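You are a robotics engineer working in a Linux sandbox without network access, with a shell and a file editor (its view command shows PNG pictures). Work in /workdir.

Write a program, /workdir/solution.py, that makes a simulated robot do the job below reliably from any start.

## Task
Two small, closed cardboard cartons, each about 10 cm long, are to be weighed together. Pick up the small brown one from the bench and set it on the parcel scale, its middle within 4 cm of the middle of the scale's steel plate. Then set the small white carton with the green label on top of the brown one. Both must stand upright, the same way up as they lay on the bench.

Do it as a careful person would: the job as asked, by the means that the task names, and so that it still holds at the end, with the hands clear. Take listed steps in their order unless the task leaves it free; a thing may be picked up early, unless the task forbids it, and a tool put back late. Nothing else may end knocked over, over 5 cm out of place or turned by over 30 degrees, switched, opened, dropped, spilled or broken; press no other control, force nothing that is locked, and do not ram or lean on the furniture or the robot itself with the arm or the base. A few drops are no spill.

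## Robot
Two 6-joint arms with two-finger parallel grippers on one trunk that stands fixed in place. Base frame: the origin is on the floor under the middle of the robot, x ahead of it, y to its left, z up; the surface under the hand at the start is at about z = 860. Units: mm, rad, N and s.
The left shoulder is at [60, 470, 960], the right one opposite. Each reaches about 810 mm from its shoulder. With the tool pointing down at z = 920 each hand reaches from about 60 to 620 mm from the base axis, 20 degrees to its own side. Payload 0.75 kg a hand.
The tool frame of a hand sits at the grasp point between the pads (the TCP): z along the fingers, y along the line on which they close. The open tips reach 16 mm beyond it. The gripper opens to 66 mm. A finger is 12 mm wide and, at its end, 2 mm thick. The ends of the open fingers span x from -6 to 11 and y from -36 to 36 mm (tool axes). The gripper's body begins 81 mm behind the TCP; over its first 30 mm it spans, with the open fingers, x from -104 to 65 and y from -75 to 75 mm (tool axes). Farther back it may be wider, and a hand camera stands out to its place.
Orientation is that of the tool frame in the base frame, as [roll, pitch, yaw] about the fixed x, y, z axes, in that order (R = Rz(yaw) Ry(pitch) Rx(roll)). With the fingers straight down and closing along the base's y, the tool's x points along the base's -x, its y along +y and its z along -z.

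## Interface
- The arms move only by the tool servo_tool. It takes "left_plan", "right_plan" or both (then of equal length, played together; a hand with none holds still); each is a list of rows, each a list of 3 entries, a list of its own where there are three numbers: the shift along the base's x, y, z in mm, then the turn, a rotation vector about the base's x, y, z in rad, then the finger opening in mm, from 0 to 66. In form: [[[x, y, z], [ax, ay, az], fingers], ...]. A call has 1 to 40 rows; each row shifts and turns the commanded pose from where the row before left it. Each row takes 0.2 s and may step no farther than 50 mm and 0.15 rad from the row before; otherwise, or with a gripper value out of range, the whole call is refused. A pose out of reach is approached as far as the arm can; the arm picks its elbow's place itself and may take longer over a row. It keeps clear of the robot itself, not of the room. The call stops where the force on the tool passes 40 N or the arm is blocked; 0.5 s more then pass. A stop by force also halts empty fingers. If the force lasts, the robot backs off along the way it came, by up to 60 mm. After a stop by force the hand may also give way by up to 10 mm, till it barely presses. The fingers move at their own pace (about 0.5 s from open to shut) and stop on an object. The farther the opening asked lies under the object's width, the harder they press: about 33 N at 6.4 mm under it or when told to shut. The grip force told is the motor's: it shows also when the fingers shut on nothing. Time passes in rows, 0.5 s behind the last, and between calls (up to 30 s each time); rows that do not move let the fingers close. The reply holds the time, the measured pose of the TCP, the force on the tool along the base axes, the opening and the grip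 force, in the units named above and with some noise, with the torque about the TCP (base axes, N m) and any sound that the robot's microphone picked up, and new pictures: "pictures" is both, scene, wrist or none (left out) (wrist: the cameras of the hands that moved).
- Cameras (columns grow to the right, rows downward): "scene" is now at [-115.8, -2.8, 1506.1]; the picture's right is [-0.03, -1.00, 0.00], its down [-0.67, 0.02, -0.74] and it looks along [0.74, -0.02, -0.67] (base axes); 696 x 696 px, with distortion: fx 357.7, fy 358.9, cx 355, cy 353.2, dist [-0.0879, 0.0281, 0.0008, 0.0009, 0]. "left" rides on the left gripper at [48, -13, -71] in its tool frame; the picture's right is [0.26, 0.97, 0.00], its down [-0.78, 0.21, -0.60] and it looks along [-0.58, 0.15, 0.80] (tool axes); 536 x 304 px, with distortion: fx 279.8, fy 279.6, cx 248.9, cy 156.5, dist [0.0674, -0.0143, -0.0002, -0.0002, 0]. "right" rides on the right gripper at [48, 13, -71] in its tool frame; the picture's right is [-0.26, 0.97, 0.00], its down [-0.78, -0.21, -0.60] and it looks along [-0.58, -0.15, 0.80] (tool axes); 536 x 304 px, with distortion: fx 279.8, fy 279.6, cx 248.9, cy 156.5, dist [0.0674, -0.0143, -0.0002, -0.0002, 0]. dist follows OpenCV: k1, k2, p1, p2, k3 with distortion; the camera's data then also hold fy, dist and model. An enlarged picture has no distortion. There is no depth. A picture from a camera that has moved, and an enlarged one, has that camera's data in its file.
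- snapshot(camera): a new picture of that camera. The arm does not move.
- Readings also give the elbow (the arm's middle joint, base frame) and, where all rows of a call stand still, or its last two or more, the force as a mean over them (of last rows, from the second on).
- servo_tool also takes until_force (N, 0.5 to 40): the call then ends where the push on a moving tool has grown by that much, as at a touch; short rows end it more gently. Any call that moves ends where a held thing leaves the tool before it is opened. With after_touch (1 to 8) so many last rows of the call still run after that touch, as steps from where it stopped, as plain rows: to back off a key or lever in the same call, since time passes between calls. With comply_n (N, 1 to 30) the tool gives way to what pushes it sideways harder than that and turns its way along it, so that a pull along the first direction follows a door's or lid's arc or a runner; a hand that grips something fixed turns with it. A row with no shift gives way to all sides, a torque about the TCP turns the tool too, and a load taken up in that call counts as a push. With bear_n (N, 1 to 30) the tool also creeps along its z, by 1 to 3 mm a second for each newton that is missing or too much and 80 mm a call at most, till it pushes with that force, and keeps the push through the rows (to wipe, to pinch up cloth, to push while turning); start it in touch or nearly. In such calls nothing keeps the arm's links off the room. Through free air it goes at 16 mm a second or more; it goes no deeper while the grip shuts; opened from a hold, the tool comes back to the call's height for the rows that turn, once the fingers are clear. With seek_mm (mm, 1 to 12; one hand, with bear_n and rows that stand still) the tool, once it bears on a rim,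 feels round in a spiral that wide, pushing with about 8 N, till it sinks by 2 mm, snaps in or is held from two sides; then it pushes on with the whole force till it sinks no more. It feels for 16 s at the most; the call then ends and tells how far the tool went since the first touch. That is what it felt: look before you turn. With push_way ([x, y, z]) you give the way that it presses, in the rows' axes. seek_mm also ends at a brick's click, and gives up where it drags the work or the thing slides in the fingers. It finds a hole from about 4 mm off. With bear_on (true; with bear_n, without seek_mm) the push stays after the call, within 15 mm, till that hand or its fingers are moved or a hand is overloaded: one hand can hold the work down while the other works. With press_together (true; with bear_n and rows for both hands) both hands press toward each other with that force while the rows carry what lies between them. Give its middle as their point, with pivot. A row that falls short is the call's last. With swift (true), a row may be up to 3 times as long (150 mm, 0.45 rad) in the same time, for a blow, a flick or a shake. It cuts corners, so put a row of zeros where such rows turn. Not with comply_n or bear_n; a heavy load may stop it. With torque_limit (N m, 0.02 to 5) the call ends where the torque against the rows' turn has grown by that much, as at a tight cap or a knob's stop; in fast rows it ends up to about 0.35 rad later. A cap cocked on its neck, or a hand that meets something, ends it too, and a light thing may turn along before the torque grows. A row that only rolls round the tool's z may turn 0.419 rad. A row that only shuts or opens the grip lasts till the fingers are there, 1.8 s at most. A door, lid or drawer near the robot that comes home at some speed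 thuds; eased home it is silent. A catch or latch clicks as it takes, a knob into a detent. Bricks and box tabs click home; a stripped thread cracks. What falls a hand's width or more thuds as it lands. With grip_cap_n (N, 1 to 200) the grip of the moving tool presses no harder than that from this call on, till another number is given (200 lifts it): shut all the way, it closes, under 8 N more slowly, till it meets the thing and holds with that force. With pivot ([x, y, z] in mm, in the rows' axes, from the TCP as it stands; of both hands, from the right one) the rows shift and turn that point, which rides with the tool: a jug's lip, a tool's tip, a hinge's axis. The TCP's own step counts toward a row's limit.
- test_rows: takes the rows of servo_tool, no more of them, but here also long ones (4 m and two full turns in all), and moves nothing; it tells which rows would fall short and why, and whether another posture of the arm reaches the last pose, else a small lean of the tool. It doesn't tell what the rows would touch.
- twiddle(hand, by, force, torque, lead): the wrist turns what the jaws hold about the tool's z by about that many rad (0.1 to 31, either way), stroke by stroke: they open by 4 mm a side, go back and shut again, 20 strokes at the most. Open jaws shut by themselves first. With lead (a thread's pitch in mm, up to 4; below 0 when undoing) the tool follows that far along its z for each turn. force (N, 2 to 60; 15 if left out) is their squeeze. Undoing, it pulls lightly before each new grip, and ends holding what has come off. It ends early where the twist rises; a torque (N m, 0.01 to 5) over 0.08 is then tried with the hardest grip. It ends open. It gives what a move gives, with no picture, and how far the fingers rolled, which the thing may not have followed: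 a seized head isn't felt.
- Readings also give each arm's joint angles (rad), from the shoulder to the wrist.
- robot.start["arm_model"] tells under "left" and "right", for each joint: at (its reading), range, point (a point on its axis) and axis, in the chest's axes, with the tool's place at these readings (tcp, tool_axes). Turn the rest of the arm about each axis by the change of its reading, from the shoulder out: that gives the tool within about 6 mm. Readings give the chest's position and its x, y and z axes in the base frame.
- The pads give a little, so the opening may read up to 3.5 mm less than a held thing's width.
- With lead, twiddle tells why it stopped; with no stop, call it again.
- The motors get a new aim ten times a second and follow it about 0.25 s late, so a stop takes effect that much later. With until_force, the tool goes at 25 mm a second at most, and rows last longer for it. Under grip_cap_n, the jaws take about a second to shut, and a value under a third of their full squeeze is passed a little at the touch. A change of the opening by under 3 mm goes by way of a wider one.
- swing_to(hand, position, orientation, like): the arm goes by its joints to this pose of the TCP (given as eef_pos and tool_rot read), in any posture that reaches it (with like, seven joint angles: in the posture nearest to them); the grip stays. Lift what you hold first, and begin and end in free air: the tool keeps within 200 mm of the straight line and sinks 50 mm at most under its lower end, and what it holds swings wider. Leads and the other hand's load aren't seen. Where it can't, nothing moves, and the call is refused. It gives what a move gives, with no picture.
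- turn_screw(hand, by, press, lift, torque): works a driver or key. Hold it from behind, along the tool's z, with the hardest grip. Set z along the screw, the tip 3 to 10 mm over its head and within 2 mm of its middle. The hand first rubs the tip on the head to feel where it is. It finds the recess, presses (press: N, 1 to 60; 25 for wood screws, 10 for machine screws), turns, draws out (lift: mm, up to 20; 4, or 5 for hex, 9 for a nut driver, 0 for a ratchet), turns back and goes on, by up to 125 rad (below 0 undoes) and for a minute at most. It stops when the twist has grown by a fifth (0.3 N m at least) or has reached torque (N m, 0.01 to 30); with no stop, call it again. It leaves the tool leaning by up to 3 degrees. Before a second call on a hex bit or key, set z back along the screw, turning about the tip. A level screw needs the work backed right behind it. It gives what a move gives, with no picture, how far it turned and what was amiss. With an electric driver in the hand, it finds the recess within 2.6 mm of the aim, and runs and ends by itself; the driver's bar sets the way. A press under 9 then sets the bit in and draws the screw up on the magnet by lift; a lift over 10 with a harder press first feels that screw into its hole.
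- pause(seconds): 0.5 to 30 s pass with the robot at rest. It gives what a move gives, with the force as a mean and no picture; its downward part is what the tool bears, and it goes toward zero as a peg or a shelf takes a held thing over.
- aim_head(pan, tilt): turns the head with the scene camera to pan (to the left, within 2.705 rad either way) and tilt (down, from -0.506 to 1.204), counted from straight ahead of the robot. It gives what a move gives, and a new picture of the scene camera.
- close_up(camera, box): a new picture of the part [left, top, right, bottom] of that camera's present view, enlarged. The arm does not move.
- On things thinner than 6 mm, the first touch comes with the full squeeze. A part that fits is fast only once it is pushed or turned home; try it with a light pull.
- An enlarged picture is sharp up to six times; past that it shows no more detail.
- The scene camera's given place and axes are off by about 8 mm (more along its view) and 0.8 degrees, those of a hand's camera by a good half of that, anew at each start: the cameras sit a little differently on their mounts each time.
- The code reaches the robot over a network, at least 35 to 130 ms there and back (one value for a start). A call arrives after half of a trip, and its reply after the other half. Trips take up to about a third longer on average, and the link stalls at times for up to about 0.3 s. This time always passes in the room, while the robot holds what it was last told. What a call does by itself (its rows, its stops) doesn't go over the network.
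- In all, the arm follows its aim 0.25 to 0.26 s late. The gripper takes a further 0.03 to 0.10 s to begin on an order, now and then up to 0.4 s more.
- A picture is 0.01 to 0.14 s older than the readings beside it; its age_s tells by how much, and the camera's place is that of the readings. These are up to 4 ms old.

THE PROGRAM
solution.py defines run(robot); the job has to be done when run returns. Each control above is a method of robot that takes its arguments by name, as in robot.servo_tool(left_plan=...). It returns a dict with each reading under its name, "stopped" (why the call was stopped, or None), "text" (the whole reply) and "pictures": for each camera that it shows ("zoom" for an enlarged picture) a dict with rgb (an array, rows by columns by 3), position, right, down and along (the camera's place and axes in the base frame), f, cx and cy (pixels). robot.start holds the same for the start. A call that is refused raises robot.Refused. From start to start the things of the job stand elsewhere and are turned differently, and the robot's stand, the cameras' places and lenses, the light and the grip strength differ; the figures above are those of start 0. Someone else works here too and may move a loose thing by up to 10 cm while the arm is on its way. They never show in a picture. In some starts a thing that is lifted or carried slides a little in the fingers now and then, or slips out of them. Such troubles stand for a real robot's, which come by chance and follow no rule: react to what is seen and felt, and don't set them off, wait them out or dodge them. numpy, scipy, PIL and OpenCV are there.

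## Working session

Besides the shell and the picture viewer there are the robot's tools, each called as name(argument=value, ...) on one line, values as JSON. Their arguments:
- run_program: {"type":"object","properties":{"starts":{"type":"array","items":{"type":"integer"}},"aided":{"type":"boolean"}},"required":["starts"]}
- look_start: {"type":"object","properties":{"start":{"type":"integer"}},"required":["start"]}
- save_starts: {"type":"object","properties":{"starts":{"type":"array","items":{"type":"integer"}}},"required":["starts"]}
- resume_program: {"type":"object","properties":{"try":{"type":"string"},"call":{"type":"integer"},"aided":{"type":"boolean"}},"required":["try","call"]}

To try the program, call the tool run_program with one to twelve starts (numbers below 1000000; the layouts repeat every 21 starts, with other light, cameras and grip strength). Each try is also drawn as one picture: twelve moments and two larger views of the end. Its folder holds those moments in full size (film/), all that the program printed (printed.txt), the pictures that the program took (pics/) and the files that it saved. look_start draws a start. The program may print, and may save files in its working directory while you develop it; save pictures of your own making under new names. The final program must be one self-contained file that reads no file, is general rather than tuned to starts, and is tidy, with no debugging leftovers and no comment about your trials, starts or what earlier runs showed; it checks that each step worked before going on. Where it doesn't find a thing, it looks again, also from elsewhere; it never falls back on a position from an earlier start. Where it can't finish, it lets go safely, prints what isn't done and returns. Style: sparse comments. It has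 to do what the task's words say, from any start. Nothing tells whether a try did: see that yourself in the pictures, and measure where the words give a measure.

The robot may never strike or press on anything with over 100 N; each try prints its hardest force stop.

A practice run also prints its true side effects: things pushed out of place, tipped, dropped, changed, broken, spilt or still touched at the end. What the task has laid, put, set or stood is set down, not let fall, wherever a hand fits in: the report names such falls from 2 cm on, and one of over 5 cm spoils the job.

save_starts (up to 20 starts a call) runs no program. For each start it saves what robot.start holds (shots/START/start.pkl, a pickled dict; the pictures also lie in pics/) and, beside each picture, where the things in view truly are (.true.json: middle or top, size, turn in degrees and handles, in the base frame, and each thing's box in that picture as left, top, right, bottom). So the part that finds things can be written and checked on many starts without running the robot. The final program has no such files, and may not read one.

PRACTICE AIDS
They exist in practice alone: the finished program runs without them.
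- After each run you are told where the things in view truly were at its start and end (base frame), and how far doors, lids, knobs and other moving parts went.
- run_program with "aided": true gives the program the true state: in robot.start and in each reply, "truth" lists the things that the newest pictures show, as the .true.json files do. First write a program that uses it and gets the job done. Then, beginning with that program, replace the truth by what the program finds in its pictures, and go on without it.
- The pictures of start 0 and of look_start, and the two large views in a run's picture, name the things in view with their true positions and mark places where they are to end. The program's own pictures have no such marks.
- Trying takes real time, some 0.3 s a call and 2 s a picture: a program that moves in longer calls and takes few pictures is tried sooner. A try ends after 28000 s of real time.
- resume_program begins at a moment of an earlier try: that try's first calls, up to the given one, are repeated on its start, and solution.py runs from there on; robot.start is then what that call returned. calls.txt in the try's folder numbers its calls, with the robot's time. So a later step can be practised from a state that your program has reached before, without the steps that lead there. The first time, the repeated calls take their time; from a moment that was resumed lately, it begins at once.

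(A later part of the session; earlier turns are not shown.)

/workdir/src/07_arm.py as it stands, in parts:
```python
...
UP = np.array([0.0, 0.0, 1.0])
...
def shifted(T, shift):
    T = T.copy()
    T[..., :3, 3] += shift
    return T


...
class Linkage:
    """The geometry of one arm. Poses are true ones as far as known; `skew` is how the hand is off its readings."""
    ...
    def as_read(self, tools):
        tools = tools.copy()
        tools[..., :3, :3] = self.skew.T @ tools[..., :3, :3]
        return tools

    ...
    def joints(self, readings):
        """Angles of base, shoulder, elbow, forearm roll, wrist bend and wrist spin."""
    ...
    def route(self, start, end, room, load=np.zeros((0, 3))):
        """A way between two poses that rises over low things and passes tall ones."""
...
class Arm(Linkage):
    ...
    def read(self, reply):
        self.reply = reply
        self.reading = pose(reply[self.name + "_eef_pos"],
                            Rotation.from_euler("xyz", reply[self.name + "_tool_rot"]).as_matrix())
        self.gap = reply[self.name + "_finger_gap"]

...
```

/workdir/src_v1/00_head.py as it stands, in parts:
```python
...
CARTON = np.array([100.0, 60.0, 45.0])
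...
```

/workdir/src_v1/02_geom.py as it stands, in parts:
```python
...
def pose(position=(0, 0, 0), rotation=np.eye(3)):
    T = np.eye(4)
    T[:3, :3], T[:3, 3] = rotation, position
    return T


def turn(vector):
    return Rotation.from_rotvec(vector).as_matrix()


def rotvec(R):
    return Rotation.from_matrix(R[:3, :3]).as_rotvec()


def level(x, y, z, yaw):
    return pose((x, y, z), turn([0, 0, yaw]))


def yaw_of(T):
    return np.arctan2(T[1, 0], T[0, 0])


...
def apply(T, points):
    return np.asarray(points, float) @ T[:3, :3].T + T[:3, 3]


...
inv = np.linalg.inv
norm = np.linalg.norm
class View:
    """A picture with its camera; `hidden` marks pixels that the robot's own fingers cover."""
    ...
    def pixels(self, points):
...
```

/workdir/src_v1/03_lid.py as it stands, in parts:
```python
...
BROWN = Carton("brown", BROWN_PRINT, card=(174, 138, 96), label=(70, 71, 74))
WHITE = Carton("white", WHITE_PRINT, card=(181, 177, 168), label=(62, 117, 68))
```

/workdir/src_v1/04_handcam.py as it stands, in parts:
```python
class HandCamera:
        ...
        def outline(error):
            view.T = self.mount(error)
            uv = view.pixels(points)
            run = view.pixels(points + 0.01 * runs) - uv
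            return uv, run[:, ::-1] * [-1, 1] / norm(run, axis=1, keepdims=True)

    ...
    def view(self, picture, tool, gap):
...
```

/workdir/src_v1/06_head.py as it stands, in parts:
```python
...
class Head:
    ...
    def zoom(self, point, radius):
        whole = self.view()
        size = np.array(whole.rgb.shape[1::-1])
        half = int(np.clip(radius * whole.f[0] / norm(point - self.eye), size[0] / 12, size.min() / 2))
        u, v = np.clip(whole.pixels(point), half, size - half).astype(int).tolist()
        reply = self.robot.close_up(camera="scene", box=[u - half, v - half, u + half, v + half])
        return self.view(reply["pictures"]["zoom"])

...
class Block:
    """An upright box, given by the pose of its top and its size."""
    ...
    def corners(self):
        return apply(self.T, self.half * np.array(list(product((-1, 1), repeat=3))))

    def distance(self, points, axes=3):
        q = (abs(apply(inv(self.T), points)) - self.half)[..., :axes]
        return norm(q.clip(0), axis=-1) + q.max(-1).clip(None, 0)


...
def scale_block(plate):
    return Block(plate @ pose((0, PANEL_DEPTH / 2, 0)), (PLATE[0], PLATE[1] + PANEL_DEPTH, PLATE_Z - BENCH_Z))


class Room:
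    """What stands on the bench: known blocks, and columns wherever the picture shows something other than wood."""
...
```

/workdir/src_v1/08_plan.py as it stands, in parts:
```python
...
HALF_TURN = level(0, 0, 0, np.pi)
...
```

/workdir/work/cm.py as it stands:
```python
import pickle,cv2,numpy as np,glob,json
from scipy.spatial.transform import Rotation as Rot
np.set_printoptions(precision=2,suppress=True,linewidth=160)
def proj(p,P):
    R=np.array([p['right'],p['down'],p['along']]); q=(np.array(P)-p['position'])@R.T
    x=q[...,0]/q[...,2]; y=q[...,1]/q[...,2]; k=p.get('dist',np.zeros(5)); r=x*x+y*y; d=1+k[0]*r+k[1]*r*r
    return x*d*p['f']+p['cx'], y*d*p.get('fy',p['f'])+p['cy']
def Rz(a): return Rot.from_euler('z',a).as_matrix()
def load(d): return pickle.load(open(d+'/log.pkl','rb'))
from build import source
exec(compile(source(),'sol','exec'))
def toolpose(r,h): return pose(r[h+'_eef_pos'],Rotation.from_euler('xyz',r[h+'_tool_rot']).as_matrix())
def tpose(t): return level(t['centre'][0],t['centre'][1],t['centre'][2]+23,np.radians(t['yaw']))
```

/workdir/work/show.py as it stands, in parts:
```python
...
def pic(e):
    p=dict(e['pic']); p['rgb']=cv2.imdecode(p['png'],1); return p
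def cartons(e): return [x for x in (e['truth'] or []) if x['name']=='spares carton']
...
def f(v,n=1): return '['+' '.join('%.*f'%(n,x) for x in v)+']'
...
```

```bash
cd /workdir && python - <<'E'
import sys,re; sys.path.insert(0,'work')
from show import *
L=load('runs/012_start9')
g=lambda tag,c:[e for e in L if e['tag']==tag and e['call']<=c][-1]
for c in (66,159):
    e=g('play',c); mv=g('move',c)['move']; held=g('inspect',c)['T']
    A=Linkage(-1); A.skew=e['skew']
    sc=g('scene',c); v=View(pic(sc)); v.T=g('lid',c)['fix']@v.T
    plate=level(561,-76,916,np.radians(-95+180)); 
    if (plate@[0,1,0,0])[0]>0: plate=plate@HALF_TURN
    blocks=[scale_block(plate),Block(level(611,305,906,np.radians(-21)),CARTON)]
    room=Room(v,blocks,[Block(g('move',c)['lid'],CARTON).corners()])
    start=pose(e['aim'][:3,3],A.skew@e['aim'][:3,:3])
    load_=apply(held,Block(np.eye(4),CARTON).corners())
    flip=inv(g('move',c)['lid'])@mv['pick']
    way=A.route(start,shifted(mv['place']@flip@inv(held),32*UP),room,load_)
    pts=apply(held,np.array(list(product(np.linspace(-50,50,11),(-30,0,30),(-45,)))))
    for T in way[:75:6]:
        P=apply(T,pts); q=A.joints(A.as_read(T)); print(f(T[:3,3],0),'gap %.0f'%blocks[0].distance(P).min(),'yaw %.0f'%np.degrees(yaw_of(T@held)),f(q,2))
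    print(f(g('play',c+1)['aim'][:3,3]))
E
```

```text
[316 139 917] gap 39 yaw -104 [1.15 0.95 0.83 0.11 0.74 -0.24]
[316 139 928] gap 39 yaw -104 [1.15 0.94 0.80 0.11 0.77 -0.24]
[316 139 940] gap 39 yaw -104 [1.15 0.93 0.78 0.11 0.80 -0.23]
[316 139 951] gap 40 yaw -104 [1.15 0.92 0.75 0.10 0.83 -0.23]
[324 135 966] gap 39 yaw -105 [1.14 0.91 0.72 0.10 0.87 -0.22]
[335 129 974] gap 37 yaw -106 [1.12 0.91 0.71 0.09 0.89 -0.21]
[347 122 976] gap 35 yaw -108 [1.10 0.90 0.71 0.09 0.89 -0.20]
[358 116 976] gap 34 yaw -109 [1.08 0.90 0.72 0.09 0.89 -0.20]
[369 109 976] gap 34 yaw -111 [1.06 0.89 0.73 0.08 0.88 -0.19]
[380 102 976] gap 34 yaw -112 [1.04 0.89 0.74 0.08 0.88 -0.19]
[391 95 976] gap 34 yaw -113 [1.02 0.88 0.75 0.08 0.87 -0.18]
[401 88 976] gap 34 yaw -115 [1.00 0.88 0.76 0.08 0.87 -0.17]
[412 80 976] gap 34 yaw -116 [0.98 0.87 0.77 0.07 0.86 -0.17]
[385.0 99.0 976.0]
[321 120 917] gap 33 yaw -120 [1.19 0.89 0.94 -0.18 0.69 0.24]
[321 120 932] gap 33 yaw -120 [1.19 0.87 0.91 -0.17 0.73 0.23]
[321 120 947] gap 34 yaw -120 [1.19 0.86 0.88 -0.16 0.77 0.22]
[321 120 962] gap 38 yaw -120 [1.19 0.85 0.85 -0.15 0.81 0.21]
[328 117 966] gap 34 yaw -121 [1.18 0.85 0.84 -0.15 0.82 0.20]
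[339 111 968] gap 29 yaw -122 [1.15 0.84 0.84 -0.14 0.83 0.19]
[350 106 974] gap 32 yaw -122 [1.13 0.84 0.83 -0.13 0.84 0.18]
[361 100 976] gap 34 yaw -123 [1.11 0.84 0.83 -0.13 0.84 0.17]
[372 94 977] gap 34 yaw -124 [1.09 0.84 0.83 -0.12 0.84 0.16]
[382 88 977] gap 34 yaw -125 [1.07 0.83 0.83 -0.12 0.84 0.15]
[392 81 977] gap 34 yaw -125 [1.05 0.83 0.84 -0.11 0.84 0.15]
[403 75 977] gap 34 yaw -126 [1.03 0.83 0.84 -0.11 0.83 0.14]
[413 68 977] gap 34 yaw -127 [1.01 0.83 0.84 -0.10 0.83 0.13]
[387.0 84.8 976.5]
```

```bash
cd /workdir
python - <<'E'
import sys,re; sys.path.insert(0,'work')
from show import *
L=load('runs/012_start9')
e=[e for e in L if e['tag']=='scene' and e['call']>=168][0]; print(cartons(e))
P=[e for e in L if e['tag']=='lid' and e['name']=='brown' and e['call']>168][:1]
z=sorted(glob.glob('runs/012_start9/pics/*zoom.png'))
ims=[cv2.resize(pic(P[0])['rgb'][...,::-1],(500,500))]
L2=load('runs/012_start4')
Q=[e for e in L2 if e['tag']=='lid']
ims+=[cv2.resize(pic(q)['rgb'][...,::-1],(500,500)) for q in (Q[4],Q[-1])]
cv2.imwrite('work/m.png',np.hstack(ims))
E
python work/show.py runs/012_start9 lid 168 175
```

```text
[{'name': 'spares carton', 'centre': [345.0, 128.0, 890.0], 'size': [100.0, 60.0, 45.0], 'yaw': -143.0, 'tilt': 90, 'foot_top_z': [860.0, 920.0]}, {'name': 'spares carton', 'centre': [611.0, 305.0, 882.0], 'size': [100.0, 60.0, 45.0], 'yaw': -21.0, 'tilt': 0, 'foot_top_z': [860.0, 905.0]}]
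170 lid white m0.98 [601 299 917] err[-10 -6 12] -0.0 lean0
171 lid brown m0.00 [387 86 906] err[42 -42 -7] 18.4 lean0
173 lid brown m0.00 [757 167 906] err[146 -138 1] -159.0 lean0
174 lid brown m0.00 [726 -78 906] err[115 -383 1] 111.0 lean0
175 lid brown m0.00 [647 -70 962] err[302 -198 49] -127.0 lean0
```

View /workdir/work/m.png

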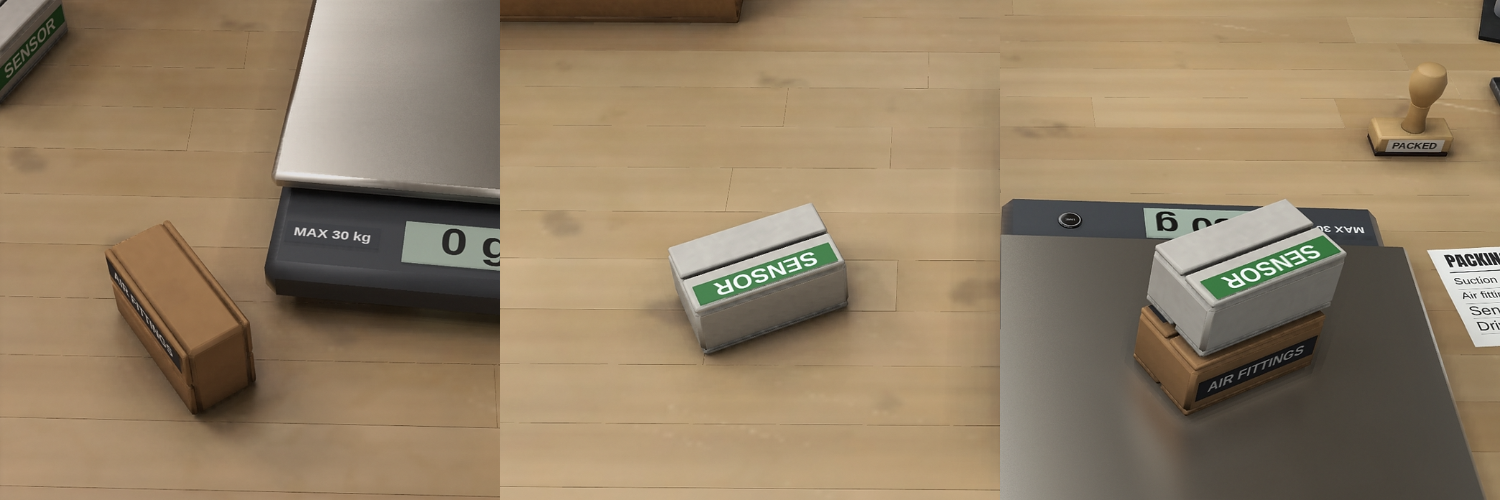

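```bash
cd /workdir && cat > /tmp/outline.py <<'E'


def box_edges(count):
    """Points on the twelve edges of a carton, the direction of their edge, and the normals of its two faces."""
    axes = np.eye(3)
    rows = [(s * axes[k] + a * axes[k - 1] + b * axes[k - 2], axes[k], a * axes[k - 1], b * axes[k - 2])
            for k in range(3) for a, b in product((-1, 1), (-1, 1)) for s in np.linspace(-0.75, 0.75, count)]
    points, runs, first, second = np.array(rows).transpose(1, 0, 2)
    return apply(CENTRE, points * CARTON / 2), runs, first, second


class Outline:
    """Finds a carton by its edges, however it lies; this can't tell opposite faces apart."""

    COARSE, FINE = box_edges(3), box_edges(10)

    def __init__(self, view, point):
        self.view = view
        self.scale = view.f[0] / norm(point - view.T[:3, 3])
        self.log = np.log(view.rgb + 25)

    def project(self, poses, edges):
        """The edges' points in the picture, one millimetre across them, and whether they can be seen."""
        points, runs, *normals = edges
        uv = self.view.pixels(placed(poses, points))
        run = self.view.pixels(placed(poses, points + runs)) - uv
        ray = (inv(poses) @ self.view.T)[..., None, :3, 3] - points
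        facing = np.maximum(*[(ray * normal).sum(-1) for normal in normals]) > 0.05 * norm(ray, axis=-1)
        seen = cv2.remap(1 - self.view.hidden, uv.astype(np.float32), None, cv2.INTER_NEAREST) > 0
        return uv, run[..., ::-1] * [-1, 1] * self.scale / (norm(run, axis=-1, keepdims=True) + 1e-9), facing & seen

    @staticmethod
    def step(image, uv, across):
        a, b = [cv2.remap(image, (uv + d).astype(np.float32), None, cv2.INTER_LINEAR, borderMode=cv2.BORDER_REPLICATE)
                for d in (across, -across)]
        return norm(a - b, axis=-1)

    def scores(self, poses, width):
        image, scores = cv2.GaussianBlur(self.log, (0, 0), 0.6 * width * self.scale), []
        for first in range(0, len(poses), 8000):
            uv, across, seen = self.project(poses[first:first + 8000], self.COARSE)
            scores.append((np.tanh(self.step(image, uv, width * across) / 0.12) * seen).sum(1) / (seen.sum(1) + 2))
        return np.concatenate(scores)

    def fit(self, T, lean_sd):
        """Draws the edges onto those in the picture. Returns the pose and the share of them that was found."""
        image, off = cv2.GaussianBlur(self.log, (0, 0), 0.4 * self.scale), np.zeros(6)
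        prior = 1 / np.array([20, 20, 20, lean_sd, lean_sd, 0.3]) ** 2

        def moved(e):
            return pose((T @ CENTRE)[:3, 3] + e[:3], turn(e[3:]) @ T[:3, :3]) @ inv(CENTRE)

        for span in (8, 6, 4, 3, 2.5, 2.5):
            uv, across, seen = self.project(np.array([moved(off + d) for d in np.eye(7, 6, -1) * 1e-3]), self.FINE)
            J = ((uv[1:] - uv[0]) * across[0]).sum(-1).T / self.scale ** 2 / 1e-3
            s = np.arange(-span, span + 0.1, 0.25)
            step = self.step(image, uv[0, :, None] + s[:, None] * across[0, :, None], across[0, :, None])
            share = (step - 0.6 * step.max(1, keepdims=True)).clip(0) * (abs(s - s[step.argmax(1), None]) < 2) + 1e-9
            miss, found = share @ s / share.sum(1), seen[0] & (step.max(1) > 0.06)
            weight = found / (1 + (2 * miss / span) ** 2) ** 2 / 4
            off += np.linalg.solve(J.T @ (J * weight[:, None]) + np.diag(prior), J.T @ (weight * miss) - prior * off)
        return moved(off), (found & (abs(miss) < 1.7)).sum() / max(seen[0].sum(), 30)

    def search(self, poses, lean_sd):
        """The best fit that starts from one of the poses."""
        best = poses[np.argsort(-self.scores(poses, 3))[:25]]
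        return max((self.fit(T, lean_sd) for T in best), key=lambda item: item[1])
E
cat > work/t7.py <<'E'
import sys; sys.path.insert(0,'work')
from show import *
CENTRE=pose((0,0,-23.5)); placed=hand_points
exec(open('/tmp/outline.py').read())
R=[]
for run in ('012_start4','012_start7','012_start8','011_start1','011_start2','011_start5','011_start17'):
    for e in load('runs/'+run):
        if e['tag']=='lid' and e['match']>.9:
            c=BROWN if e['name']=='brown' else WHITE
            v=View(pic(e)); v.T=e['fix']@v.T; T=e['T']
            o=Outline(v,T[:3,3]); U,sh=o.fit(T,.03); D=inv(T)@U
            S=pose((0,-30.5,-23-18.9),turn([np.pi/2,0,0]))
            s='%s %s share %.2f d%s r%s'%(run[4:],c.name,sh,f(D[:3,3]),f(np.degrees(rotvec(D)),0))
            s+=' sc %s'%f(o.scores(np.array([T,T@inv(S)]),2),2)
            eye=(inv(T@S)@v.T)[:3,3]
            if eye[2]/norm(eye)>.35:
                V,m=c.fit(v,T@S,.02); D=inv(T@S)@V; s+=' side m%.2f %s at z0: %s'%(m,f(D[:3,3]),f((D[:3,3]-eye*D[2,3]/eye[2])[:2]))
            R.append(s)
print('\n'.join(sorted(set(R))[::2]))
E
python work/t7.py
```

```text
start1 brown share 0.84 d[-17.3 15.9 -17.1] r[-0 -0 -1] sc [0.92 0.55] side m0.99 [-0.5 0.1 0.3] at z0: [-0.9 -0.3]
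start1 brown share 0.84 d[19.7 17.1 -26.6] r[-1 -1 2] sc [0.87 0.58] side m0.99 [12.7 -15.4 -10.2] at z0: [-0.1 3.0]
start1 brown share 0.89 d[19.7 17.2 -26.7] r[-1 -1 2] sc [0.88 0.58] side m0.99 [12.9 -15.8 -10.5] at z0: [-0.2 3.0]
start1 white share 0.76 d[23.6 -24.3 -20.9] r[2 -1 0] sc [0.76 0.60]
start1 white share 0.81 d[25.1 -0.1 -18.3] r[0 -1 0] sc [0.86 0.45]
start1 white share 0.84 d[25.2 -0.1 -18.3] r[0 -1 0] sc [0.86 0.43]
start17 brown share 0.88 d[-10.5 0.2 -9.6] r[2 -0 -1] sc [0.86 0.44]
start17 brown share 0.92 d[-9.1 0.3 -8.6] r[1 -0 -1] sc [0.88 0.42]
start17 brown share 0.96 d[19.3 7.9 -18.0] r[-0 -0 1] sc [0.91 0.47]
start17 white share 0.83 d[-16.1 1.8 -12.1] r[1 0 -0] sc [0.88 0.44]
start17 white share 0.84 d[12.3 -19.2 -20.9] r[2 -1 2] sc [0.88 0.54]
start17 white share 0.87 d[12.2 -19.1 -20.8] r[2 -1 2] sc [0.88 0.54]
start2 brown share 0.89 d[15.2 4.0 -18.0] r[0 0 1] sc [0.92 0.43]
start2 brown share 0.91 d[12.8 -8.1 -19.2] r[2 -0 0] sc [0.88 0.55]
start2 brown share 0.92 d[18.4 -8.5 -17.2] r[1 -0 1] sc [0.87 0.54]
start2 white share 0.79 d[-25.5 0.0 -18.2] r[-0 1 -0] sc [0.84 0.48]
start2 white share 0.84 d[-25.8 -0.1 -18.4] r[-0 1 -0] sc [0.84 0.49]
start2 white share 0.84 d[-26.0 -0.0 -18.5] r[0 0 -0] sc [0.84 0.48]
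start2 white share 0.92 d[34.3 -13.0 -26.0] r[1 -1 1] sc [0.80 0.56]
start4 brown share 0.87 d[18.2 17.4 -22.8] r[-0 -0 1] sc [0.87 0.48] side m0.99 [5.7 -7.0 -5.6] at z0: [-0.7 1.4]
start4 brown share 0.92 d[-3.6 -9.4 -12.1] r[-0 -1 -0] sc [0.90 0.67]
start4 white share 0.80 d[-3.1 -15.9 -17.2] r[2 1 -1] sc [0.87 0.72]
start4 white share 0.82 d[-2.9 -13.8 -15.1] r[2 1 -2] sc [0.87 0.72]
start5 brown share 0.88 d[20.9 12.9 -25.0] r[-0 -1 1] sc [0.85 0.55]
start5 brown share 0.89 d[-6.5 -1.3 -7.3] r[0 -1 0] sc [0.89 0.55]
start5 white share 0.76 d[19.4 -5.8 -17.5] r[-0 -0 -1] sc [0.84 0.47]
start5 white share 0.78 d[19.6 -5.8 -17.7] r[-0 -0 -1] sc [0.85 0.45]
start5 white share 0.86 d[17.1 9.0 -17.5] r[-0 -1 2] sc [0.80 0.59]
start7 brown share 0.82 d[-8.9 -4.8 -12.3] r[-0 -0 0] sc [0.90 0.69]
start7 brown share 0.88 d[-10.9 -13.3 -15.4] r[-1 -0 1] sc [0.91 0.55]
start7 white share 0.82 d[-20.2 -17.2 -23.5] r[0 0 -0] sc [0.87 0.55]
start7 white share 0.83 d[1.9 -11.3 -16.6] r[1 -0 2] sc [0.88 0.70]
start7 white share 0.86 d[-16.5 -19.0 -19.5] r[1 0 0] sc [0.81 0.49]
start8 brown share 0.76 d[6.3 -1.5 -9.6] r[0 1 -0] sc [0.90 0.55]
start8 brown share 0.86 d[1.2 -1.3 -1.8] r[0 0 0] sc [0.90 0.73]
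start8 brown share 0.87 d[1.1 -1.9 -2.4] r[0 0 0] sc [0.91 0.73]
start8 brown share 0.87 d[1.2 -1.3 -1.8] r[0 0 0] sc [0.90 0.73]
start8 brown share 0.87 d[1.2 -1.5 -2.1] r[0 0 0] sc [0.91 0.75]
start8 brown share 0.89 d[1.1 -1.6 -2.2] r[0 0 0] sc [0.91 0.73]
start8 brown share 0.89 d[1.2 -1.0 -1.6] r[0 0 0] sc [0.90 0.73]
start8 brown share 0.89 d[1.2 -1.1 -1.7] r[0 0 0] sc [0.90 0.74]
start8 brown share 0.90 d[1.2 -1.8 -2.3] r[0 0 0] sc [0.90 0.73]
start8 white share 0.79 d[21.4 1.7 -18.2] r[-0 -0 1] sc [0.82 0.43]
start8 white share 0.81 d[22.5 1.8 -19.1] r[-0 -0 1] sc [0.82 0.43]
start8 white share 0.83 d[20.5 1.7 -17.5] r[0 -0 1] sc [0.81 0.43]
start8 white share 0.86 d[20.6 -0.2 -17.6] r[0 -0 1] sc [0.86 0.49]
start8 white share 0.86 d[20.7 1.2 -17.5] r[0 -0 1] sc [0.84 0.44]
start8 white share 0.86 d[21.0 1.2 -17.7] r[0 -0 1] sc [0.85 0.43]
start8 white share 0.87 d[20.2 -0.2 -17.3] r[0 -0 1] sc [0.86 0.50]
start8 white share 0.89 d[20.4 -0.1 -17.5] r[0 -0 1] sc [0.86 0.50]
```

```bash
cd /workdir && ls -la . src work && wc -l src/* && cat work/build.py work/devtail.py
```

```text
.:
total 100
drwxr-xr-x  9 agent agent  4096 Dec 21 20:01 .
drwxr-xr-x 22 root  root   4096 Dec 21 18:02 ..
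drwxr-xr-x  2 agent agent  4096 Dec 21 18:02 pics
drwxr-xr-x 30 agent agent  4096 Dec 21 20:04 runs
drwxr-xr-x 42 agent agent  4096 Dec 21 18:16 shots
-rw-r--r--  1 agent agent 57815 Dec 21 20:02 solution.py
drwxr-xr-x  2 agent agent  4096 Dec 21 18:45 src
drwxr-xr-x  2 agent agent  4096 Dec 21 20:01 src_v1
drwxr-xr-x  3 agent agent  4096 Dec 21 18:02 start0
drwxr-xr-x  2 agent agent  4096 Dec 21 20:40 work

src:
total 80
drwxr-xr-x 2 agent agent  4096 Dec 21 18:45 .
drwxr-xr-x 9 agent agent  4096 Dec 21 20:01 ..
-rw-r--r-- 1 agent agent   814 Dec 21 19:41 00_head.py
-rw-r--r-- 1 agent agent  1983 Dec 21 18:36 01_print.py
-rw-r--r-- 1 agent agent  2978 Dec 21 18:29 02_geom.py
-rw-r--r-- 1 agent agent  6095 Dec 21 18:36 03_lid.py
-rw-r--r-- 1 agent agent  4222 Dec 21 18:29 04_handcam.py
-rw-r--r-- 1 agent agent  3312 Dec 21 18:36 05_plate.py
-rw-r--r-- 1 agent agent  6464 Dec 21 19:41 06_head.py
-rw-r--r-- 1 agent agent 14449 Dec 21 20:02 07_arm.py
-rw-r--r-- 1 agent agent  4007 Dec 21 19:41 08_plan.py
-rw-r--r-- 1 agent agent 11386 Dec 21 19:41 09_main.py

work:
total 148748
drwxr-xr-x 2 agent agent      4096 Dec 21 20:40 .
drwxr-xr-x 9 agent agent      4096 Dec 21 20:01 ..
-rw-r--r-- 1 agent agent    663395 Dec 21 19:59 S.pkl
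-rw-r--r-- 1 agent agent       715 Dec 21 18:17 a1.py
-rw-r--r-- 1 agent agent      1594 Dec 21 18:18 a2.py
-rw-r--r-- 1 agent agent       477 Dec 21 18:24 a3.py
-rw-r--r-- 1 agent agent       750 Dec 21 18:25 a4.py
-rw-r--r-- 1 agent agent       899 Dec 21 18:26 a5.py
-rw-r--r-- 1 agent agent      2490 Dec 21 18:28 ascii.txt
-rw-r--r-- 1 agent agent       368 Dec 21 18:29 build.py
-rw-r--r-- 1 agent agent       793 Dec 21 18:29 cm.py
-rw-r--r-- 1 agent agent      2105 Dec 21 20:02 devtail.py
-rw-r--r-- 1 agent agent      1015 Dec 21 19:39 ev.py
-rw-r--r-- 1 agent agent      1436 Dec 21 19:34 exp1.py
-rw-r--r-- 1 agent agent      4771 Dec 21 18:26 fing.py
-rw-r--r-- 1 agent agent      1529 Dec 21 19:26 fr.py
-rw-r--r-- 1 agent agent      1068 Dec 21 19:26 fr2.py
-rw-r--r-- 1 agent agent      1385 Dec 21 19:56 jm.py
-rw-r--r-- 1 agent agent       493 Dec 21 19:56 jm2.py
-rw-r--r-- 1 agent agent      1536 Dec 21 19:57 jm3.py
-rw-r--r-- 1 agent agent       978 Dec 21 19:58 jm4.py
-rw-r--r-- 1 agent agent      2647 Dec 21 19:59 jm5.py
-rw-r--r-- 1 agent agent      1374 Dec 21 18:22 kin.py
-rw-r--r-- 1 agent agent    779535 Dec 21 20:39 m.png
-rw-r--r-- 1 agent agent   1898052 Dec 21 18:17 m0.png
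-rw-r--r-- 1 agent agent   1988411 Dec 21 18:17 m1.png
-rw-r--r-- 1 agent agent   1909459 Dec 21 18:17 m2.png
-rw-r--r-- 1 agent agent   1964698 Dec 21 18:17 m3.png
-rw-r--r-- 1 agent agent       644 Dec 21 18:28 mkascii.py
-rw-r--r-- 1 agent agent      1273 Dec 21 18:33 mkascii2.py
-rw-r--r-- 1 agent agent       784 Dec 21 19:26 plot.py
-rw-r--r-- 1 agent agent      1983 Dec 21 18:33 print2.py
-rw-r--r-- 1 agent agent  30413318 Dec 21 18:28 rect.pkl
-rw-r--r-- 1 agent agent 112531128 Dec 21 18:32 rect2.pkl
-rw-r--r-- 1 agent agent      2242 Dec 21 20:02 show.py
-rw-r--r-- 1 agent agent       437 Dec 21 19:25 stops.py
-rw-r--r-- 1 agent agent      1106 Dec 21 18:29 t1.py
-rw-r--r-- 1 agent agent      1699 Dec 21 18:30 t2.py
-rw-r--r-- 1 agent agent      1714 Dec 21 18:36 t3.py
-rw-r--r-- 1 agent agent      1123 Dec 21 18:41 t4.py
-rw-r--r-- 1 agent agent      1631 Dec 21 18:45 t5.py
-rw-r--r-- 1 agent agent      2168 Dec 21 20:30 t6.py
-rw-r--r-- 1 agent agent       990 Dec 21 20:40 t7.py
-rw-r--r-- 1 agent agent      2337 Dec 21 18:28 tmpl.py
   29 src/00_head.py
   34 src/01_print.py
   88 src/02_geom.py
  117 src/03_lid.py
   83 src/04_handcam.py
   59 src/05_plate.py
  149 src/06_head.py
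  303 src/07_arm.py
   70 src/08_plan.py
  250 src/09_main.py
 1182 total
import glob,sys
def source(dev=False):
    s=''.join(open(f).read() for f in sorted(glob.glob('/workdir/src/*.py')))
    if not dev: s=''.join(l for l in s.splitlines(True) if not l.rstrip().endswith('#DEV'))
    else: s+=open('/workdir/work/devtail.py').read()
    return s
if __name__=='__main__':
    open('/workdir/solution.py','w').write(source(len(sys.argv)>1))


import pickle, time, traceback
np.set_printoptions(precision=2, suppress=True, linewidth=170)
LOG = []
STATE = {"n": 0, "truth": None, "pic": None, "clock": 0}


def trace(who, tag, **kw):
    e = dict(tag=tag, call=STATE["n"], clock=STATE["clock"], truth=STATE["truth"], **kw)
    if isinstance(who, Arm):
        e.update(arm=who.name, reading=who.reading, aim=who.aim, sag=who.sag.copy(), stiff=who.stiffness.copy(), command=who.command, sense=who.sense.copy(), skew=who.skew, gap=who.gap,
                 force=who.reply.get(who.name + "_contact_force"), joints=who.reply.get(who.name + "_joint angles"),
                 stopped=who.reply.get("stopped"), text=who.reply.get("text"), cam=who.camera.error)
    else:
        e.update(fix=who.head.fix)
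    if tag in ("sight", "inspect", "lid", "plate"):
        e["pic"] = STATE["pic"]
    LOG.append(e)


class Spy:
    def __init__(self, robot):
        self.robot, self.start, self.Refused = robot, robot.start, robot.Refused

    def __getattr__(self, name):
        def call(**kw):
            r = getattr(self.robot, name)(**kw)
            STATE["n"] += 1
            STATE["clock"] = r.get("clock")
            if r.get("pictures"):
                STATE["truth"] = r.get("truth")
                STATE["pic"] = list(r["pictures"].values())[0]
                if "scene" in r["pictures"]:
                    LOG.append(dict(tag="scene", call=STATE["n"], clock=STATE["clock"], truth=STATE["truth"], pic=STATE["pic"]))
            return r
        return call


_run = run


def run(robot):
    t = time.process_time()
    try:
        _run(Spy(robot))
    except Exception:
        traceback.print_exc()
        print(traceback.format_exc())
    print("cpu %.0f calls %d" % (time.process_time() - t, STATE["n"]))
    for e in LOG:
        if e.get("pic") is not None and "rgb" in e["pic"]:
            p = dict(e["pic"])
            p["png"] = cv2.imencode(".png", np.asarray(p.pop("rgb"), np.uint8))[1]
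            e["pic"] = p
        if "move" in e:
            e["move"] = e["move"]._asdict()
    pickle.dump(LOG, open("log.pkl", "wb"))
```

```bash
cd /workdir && cat src/00_head.py && cut -c1-160 src/01_print.py | head -30 && cat src/02_geom.py src/03_lid.py
```

```text
"""Stacks the brown and the white carton on the parcel scale.

The head camera finds the scale and the cartons; a hand camera steers each grasp. Where no single arm
reaches both a carton and its goal, one arm sets it on the bench for the other.
Units are mm and rad; poses are 4x4 matrices.
"""
from collections import namedtuple
from copy import copy
from itertools import product

import cv2
import numpy as np
from scipy.ndimage import distance_transform_edt
from scipy.optimize import least_squares
from scipy.spatial.transform import Rotation

CARTON = np.array([100.0, 60.0, 45.0])
LID = CARTON[2] + 1
BENCH_Z = 860.0
PLATE = np.array([290.0, 270.0])
PLATE_Z = BENCH_Z + 56
PLATE_RIM = 10.0
PANEL_DEPTH = 65.0
SIDE = {"left": 1, "right": -1}
OPEN = 66.0
GRASP_DEPTH = 19.0
CLEARANCE = 32.0
RELAY_COST = 2.5

# The print on each lid's label, one character per square millimetre.
SHADES = " .:-=+*#%@"
BROWN_PRINT = """
..                                                                 .........
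..                                                                    .. ...
..  :-.  .-. -----.     :----:.-::-----------=::-..--. .-: .:-=-.. .:-=-:. .
   .%@=  :@+.%@%%%%-   .#@%%%*:%*=%%@@%%%%%@%%++%-=@%: =%=.=%%%%*:.-#%%%#-.
   =%#*  :@+.%*..-%*   .##....:@*..:%*....+@=..+@-=@@+.=%=-%#-:+%+.*@=:=*-.
  .#*=%: :@+.%*. :%*   .##. . :@*  :%*    +@-  +@-=@#%-=%=*@-  .-:.+@*-::. .
  :@=.%= :@+.%%##%#:   .#@###+:@*  :%*    +@-  +@-=%=#*=%=*%:.-+*=.:*%@%*-.
 .+@#*%#.:@+.%#=*@=    .#%===-:@*  .%*    +@-  +@-=%-+%*%=*%-.=#%#:..:=*@*.
 .%%++*%::@+.%* .##.   .##    :@*  .%*    +@-  +%-=%::#@@-=@*:.:##-++:.-%#.
 -@=  .%+:@+.%*  -@+   .##    :%*  :%*    +@-  +%-=%: =@@-.*%##%%+:+%%#%%=.
 -+.   ==.+:.+-   ==    ==    .+-  .+-    -+.  -+::+. .++: .-++=-. .-+*+-.
                                                                     ...


"""
WHITE_PRINT = """
         .
      :=+*+=.   :-------:.:=-.   :-:  .:=++=:     .-++=-.   .--===--:.
     :*%%%%%#- .#@@@@@@@+:*@@+.  =%*..+%@@@@%+   -#@@@@@*:  -%@@@@@%*-.
    .+%#+-=#%*..#@*=====-.*@@%-  =@*.:%@+--*@%: :#@#=-=%@#. -%%#++*#%*-.
    .+%*: .:=- .#%=      .*@@@*. =@*.-%%:  .==. +@#:   :%@= -%*-..:+#*-.
    .+%%+-..   .#%=      .*@#%%-.=@*.-%@*-.    .#@+     *@* -@*-..:+%*-.
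     -*%%%#*-. .#@#*****:.*@++@#:=@*..+@@@%*=. :%@=     +@#.=@%*++*%%*:
      :=*#%%%+ .#@%%%%%#-.*@+-#%=+@*. .-*#%@@#::%@-     =@#.=@@@@@@%*:.
        .:-*%%:.#%+..... .*%+.=%#*@*.    .:+%@+.#@=     +@#.-@%*+*%#=.
    .-=:   -#%-.#%=      .*%+..*@%@*.:=-   .*@*.*@#.   .#@+ -@%-.-*%*-.
    :*%*-::+%%:.#%+::::::.*%+  -%@@*.+@%-..-#@+ -%@+:.:*@%: -@%-..=##+:


class Failure(Exception):
    pass


def pose(position=(0, 0, 0), rotation=np.eye(3)):
    T = np.eye(4)
    T[:3, :3], T[:3, 3] = rotation, position
    return T


def turn(vector):
    return Rotation.from_rotvec(vector).as_matrix()


def rotvec(R):
    return Rotation.from_matrix(R[:3, :3]).as_rotvec()


def level(x, y, z, yaw):
    return pose((x, y, z), turn([0, 0, yaw]))


def yaw_of(T):
    return np.arctan2(T[1, 0], T[0, 0])


def lean_of(T):
    return np.arccos(np.clip(T[2, 2], -1, 1))


def wrap(angle, period=2 * np.pi):
    return (angle + period / 2) % period - period / 2


def apply(T, points):
    return np.asarray(points, float) @ T[:3, :3].T + T[:3, 3]


def grid(xs, ys, z=0.0):
    X, Y = np.meshgrid(xs, ys)
    return np.stack([X, Y, np.full_like(X, z, dtype=float)], -1)


def blur(image, sigma):
    return cv2.GaussianBlur(image.astype(np.float32), (0, 0), sigma, borderType=cv2.BORDER_CONSTANT)


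inv = np.linalg.inv
norm = np.linalg.norm


class View:
    """A picture with its camera; `hidden` marks pixels that the robot's own fingers cover."""

    def __init__(self, picture, T=None):
        self.rgb = np.asarray(picture["rgb"], np.float32)
        axes = np.array([picture["right"], picture["down"], picture["along"]]).T
        self.T = pose(picture["position"], turn(rotvec(axes))) if T is None else T
        self.f = np.array([picture["f"], picture.get("fy", picture["f"])])
        self.centre = np.array([picture["cx"], picture["cy"]])
        self.dist = picture.get("dist", np.zeros(5))
        self.hidden = np.zeros(self.rgb.shape[:2], np.uint8)

    def pixels(self, points):
        q = apply(inv(self.T), points)
        x, y = np.moveaxis(np.clip(q[..., :2] / np.maximum(q[..., 2:], 1e-3), -1.6, 1.6), -1, 0)
        k1, k2, p1, p2, k3 = self.dist
        r = x * x + y * y
        radial = 1 + r * (k1 + r * (k2 + r * k3))
        return self.centre + self.f * np.stack([x * radial + 2 * p1 * x * y + p2 * (r + 2 * x * x),
                                                y * radial + 2 * p2 * x * y + p1 * (r + 2 * y * y)], -1)

    def sample(self, points):
        """Colours at a 2-D array of points, and where they are in view."""
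        uv = self.pixels(points).astype(np.float32)
        colours = cv2.remap(self.rgb, uv, None, cv2.INTER_LINEAR, borderMode=cv2.BORDER_REPLICATE)
        return colours, cv2.remap(1 - self.hidden, uv, None, cv2.INTER_NEAREST).astype(np.float32)

    def flatten(self, T, xs, ys, fine=2):
        """The plane z = 0 of T as a picture, averaged over the cells around xs, ys."""
        step = xs[1] - xs[0]
        sub = ((np.arange(fine) + 0.5) / fine - 0.5) * step
        colours, seen = self.sample(apply(T, grid((xs[:, None] + sub).ravel(), (ys[:, None] + sub).ravel())))
        size = (len(xs), len(ys))
        return (cv2.resize(colours, size, interpolation=cv2.INTER_AREA),
                (cv2.resize(seen, size, interpolation=cv2.INTER_AREA) > 0.99).astype(np.float32))


class Carton:
    """Finds a carton by its lid. Its frame lies in the middle of the lid, x along it, the label towards +y."""

    LABEL, LABEL_Y = (90.0, 16.9), 18.9
    XS, YS = np.arange(-47.5, 48), np.arange(-12.5, 11)

    def __init__(self, name, art, card, label):
        self.name = name
        rows = [[SHADES.index(c) / 9 for c in row.ljust(76)] for row in art.split("\n")[1:-1]]
        ink = np.zeros((len(self.YS), len(self.XS)), np.float32)
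        ink[6:20, 10:86] = rows[::-1]
        across = np.clip(self.LABEL[1] / 2 + 0.5 - abs(self.YS), 0, 1)[:, None]
        ground = across * np.clip(self.LABEL[0] / 2 + 0.5 - abs(self.XS), 0, 1)
        rim = (1 - across) * (self.YS > 0)[:, None] + 0 * ground
        self.layers = np.dstack([ink, ground, rim, np.ones_like(ink)]).astype(np.float32)
        self.inside = (abs(self.YS) < 7)[:, None] & (abs(self.XS) < 42)
        self.core = (self.YS < 7)[:, None] & (abs(self.XS) < 42)
        lid = np.zeros((56, 96, 3), np.float32) + card
        lid[34:] += ((ground[..., None] * np.subtract(label, card) + ink[..., None] * np.subtract(245, label))[:22])
        lid[27:29] *= 0.55
        self.lid = lid.astype(np.float32)

    def candidates(self, view, planes, reach, cell, count):
        """Best lid poses found by shifting each of the given poses in its own plane."""
        model = self.features(cv2.resize(self.lid, None, fx=1 / cell, fy=1 / cell, interpolation=cv2.INTER_AREA))
        h, w = model.shape[:2]
        n = int(reach / cell)
        xs, ys = [(np.arange(size + 2 * n) - n - (size - 1) / 2) * cell for size in (w, h)]
        found = []
        for T in planes:
            image, seen = view.flatten(T, xs, ys)
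            score = masked_correlation(self.features(image), seen, model)
            for _ in range(2):
                i, j = np.unravel_index(score.argmax(), score.shape)
                found.append((float(score[i, j]), T @ pose(((j - n) * cell, (i - n) * cell, 0))))
                cv2.circle(score, (int(j), int(i)), int(25 / cell), -1, -1)
        found.sort(key=lambda item: -item[0])
        return found[:count]

    @staticmethod
    def features(image):
        log = np.log(cv2.GaussianBlur(image, (0, 0), 0.8) + 20)
        return 2 * log - 1.2 * log.mean(2, keepdims=True)

    def fit(self, view, guess, lean_sd=0.1, blurs=(3, 2, 2, 1.4, 1.4, 1, 1, 0.7, 0.7, 0.7)):
        """Fits the label to the picture in all six freedoms. Returns the pose and how well the print agrees."""
        to_label = pose((0, self.LABEL_Y, 0))
        T = start = guess @ to_label
        P = grid(self.XS, self.YS)
        prior = 1 / np.array([40, 40, 25, lean_sd, lean_sd, 0.3]) ** 2
        for sigma in blurs:
            image, seen = view.flatten(T, self.XS, self.YS, 3)
            ray = P - (inv(T) @ view.T)[:3, 3]
            if seen[self.inside].mean() < 0.2 or ray[0, 0, 2] > -5:
                return guess, 0.0
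            cover = blur(seen, sigma)[..., None] + 1e-6
            image, layers = [blur(a * seen[..., None], sigma) / cover for a in (image, self.layers)]
            use = cv2.erode(seen, np.ones((3, 3)), borderValue=0) > 0
            if sigma < 1.2:
                use &= self.core
            colours = np.linalg.lstsq(layers[use], image[use], rcond=1e-4)[0]
            model = layers @ colours
            gy, gx = [g[use] for g in np.gradient((model + image) / 2, axis=(0, 1))]
            x, y, slope = P[use][:, :1], P[use][:, 1:2], (ray[..., :2] / ray[..., 2:])[use]
            gz = -(gx * slope[:, :1] + gy * slope[:, 1:])
            J = np.stack([gx, gy, gz, gz * y, -gz * x, gy * x - gx * y], -1).reshape(-1, 6)
            residual = (model - image)[use]
            size = norm(residual, axis=1)
            spread = 1.5 * np.median(size) + 2
            weight = np.repeat(1 / (1 + (size / (2 * spread)) ** 2), 3) / (spread * 4 * sigma) ** 2
            off = inv(start) @ T
            step = np.linalg.solve(J.T @ (J * weight[:, None]) + np.diag(prior),
                                   J.T @ (weight * residual.ravel()) - prior * np.r_[off[:3, 3], rotvec(off)])
            T = T @ pose(step[:3], turn(step[3:]))
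        text = use & self.inside
        if text.sum() < 100 or layers[text, 0].std() < 0.1 or colours[0].mean() < 40:
            return guess, 0.0
        return T @ inv(to_label), float(np.corrcoef(image[text, 0], layers[text, 0])[0, 1])

    def search_near(self, view, guess, reach):
        planes = [guess @ pose((0, 0, dz), turn([0, pitch, yaw]))
                  for dz in (-10, 0, 10) for pitch in (-0.06, 0.06) for yaw in np.arange(-0.24, 0.25, 0.08)]
        best = guess, 0.0
        for _, T in self.candidates(view, planes, reach, 2, 12):
            best = max(best, self.fit(view, T), key=lambda item: item[1])
            if best[1] > 0.93:
                break
        return best


def masked_correlation(image, seen, model):
    """Normalised correlation of a colour model with the seen part of an image, at every shift."""
    h, w = model.shape[:2]
    model = model - model.mean((0, 1))

    def slide(a, b):
        return cv2.matchTemplate(np.ascontiguousarray(a), np.ascontiguousarray(b), cv2.TM_CCORR)

    def total(a):
        sums = cv2.integral(a, sdepth=cv2.CV_64F)
        return sums[h:, w:] - sums[:-h, w:] - sums[h:, :-w] + sums[:-h, :-w]

    image = (image - image.mean((0, 1))) * seen[..., None]
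    n = np.maximum(total(seen), 1)
    image_sum = total(image)
    model_sum = np.dstack([slide(seen, model[..., c]) for c in range(3)])
    both = slide(image, model) - (image_sum * model_sum).sum(2) / n
    image_var = total((image ** 2).sum(2)) - (image_sum ** 2).sum(2) / n
    model_var = slide(seen, (model ** 2).sum(2)) - (model_sum ** 2).sum(2) / n
    score = both / np.sqrt(np.maximum(image_var, 0.3 * model_var).clip(1e-3) * model_var.clip(1e-3))
    return (score * np.clip(n / (0.5 * h * w), 0, 1)).astype(np.float32)


BROWN = Carton("brown", BROWN_PRINT, card=(174, 138, 96), label=(70, 71, 74))
WHITE = Carton("white", WHITE_PRINT, card=(181, 177, 168), label=(62, 117, 68))
```

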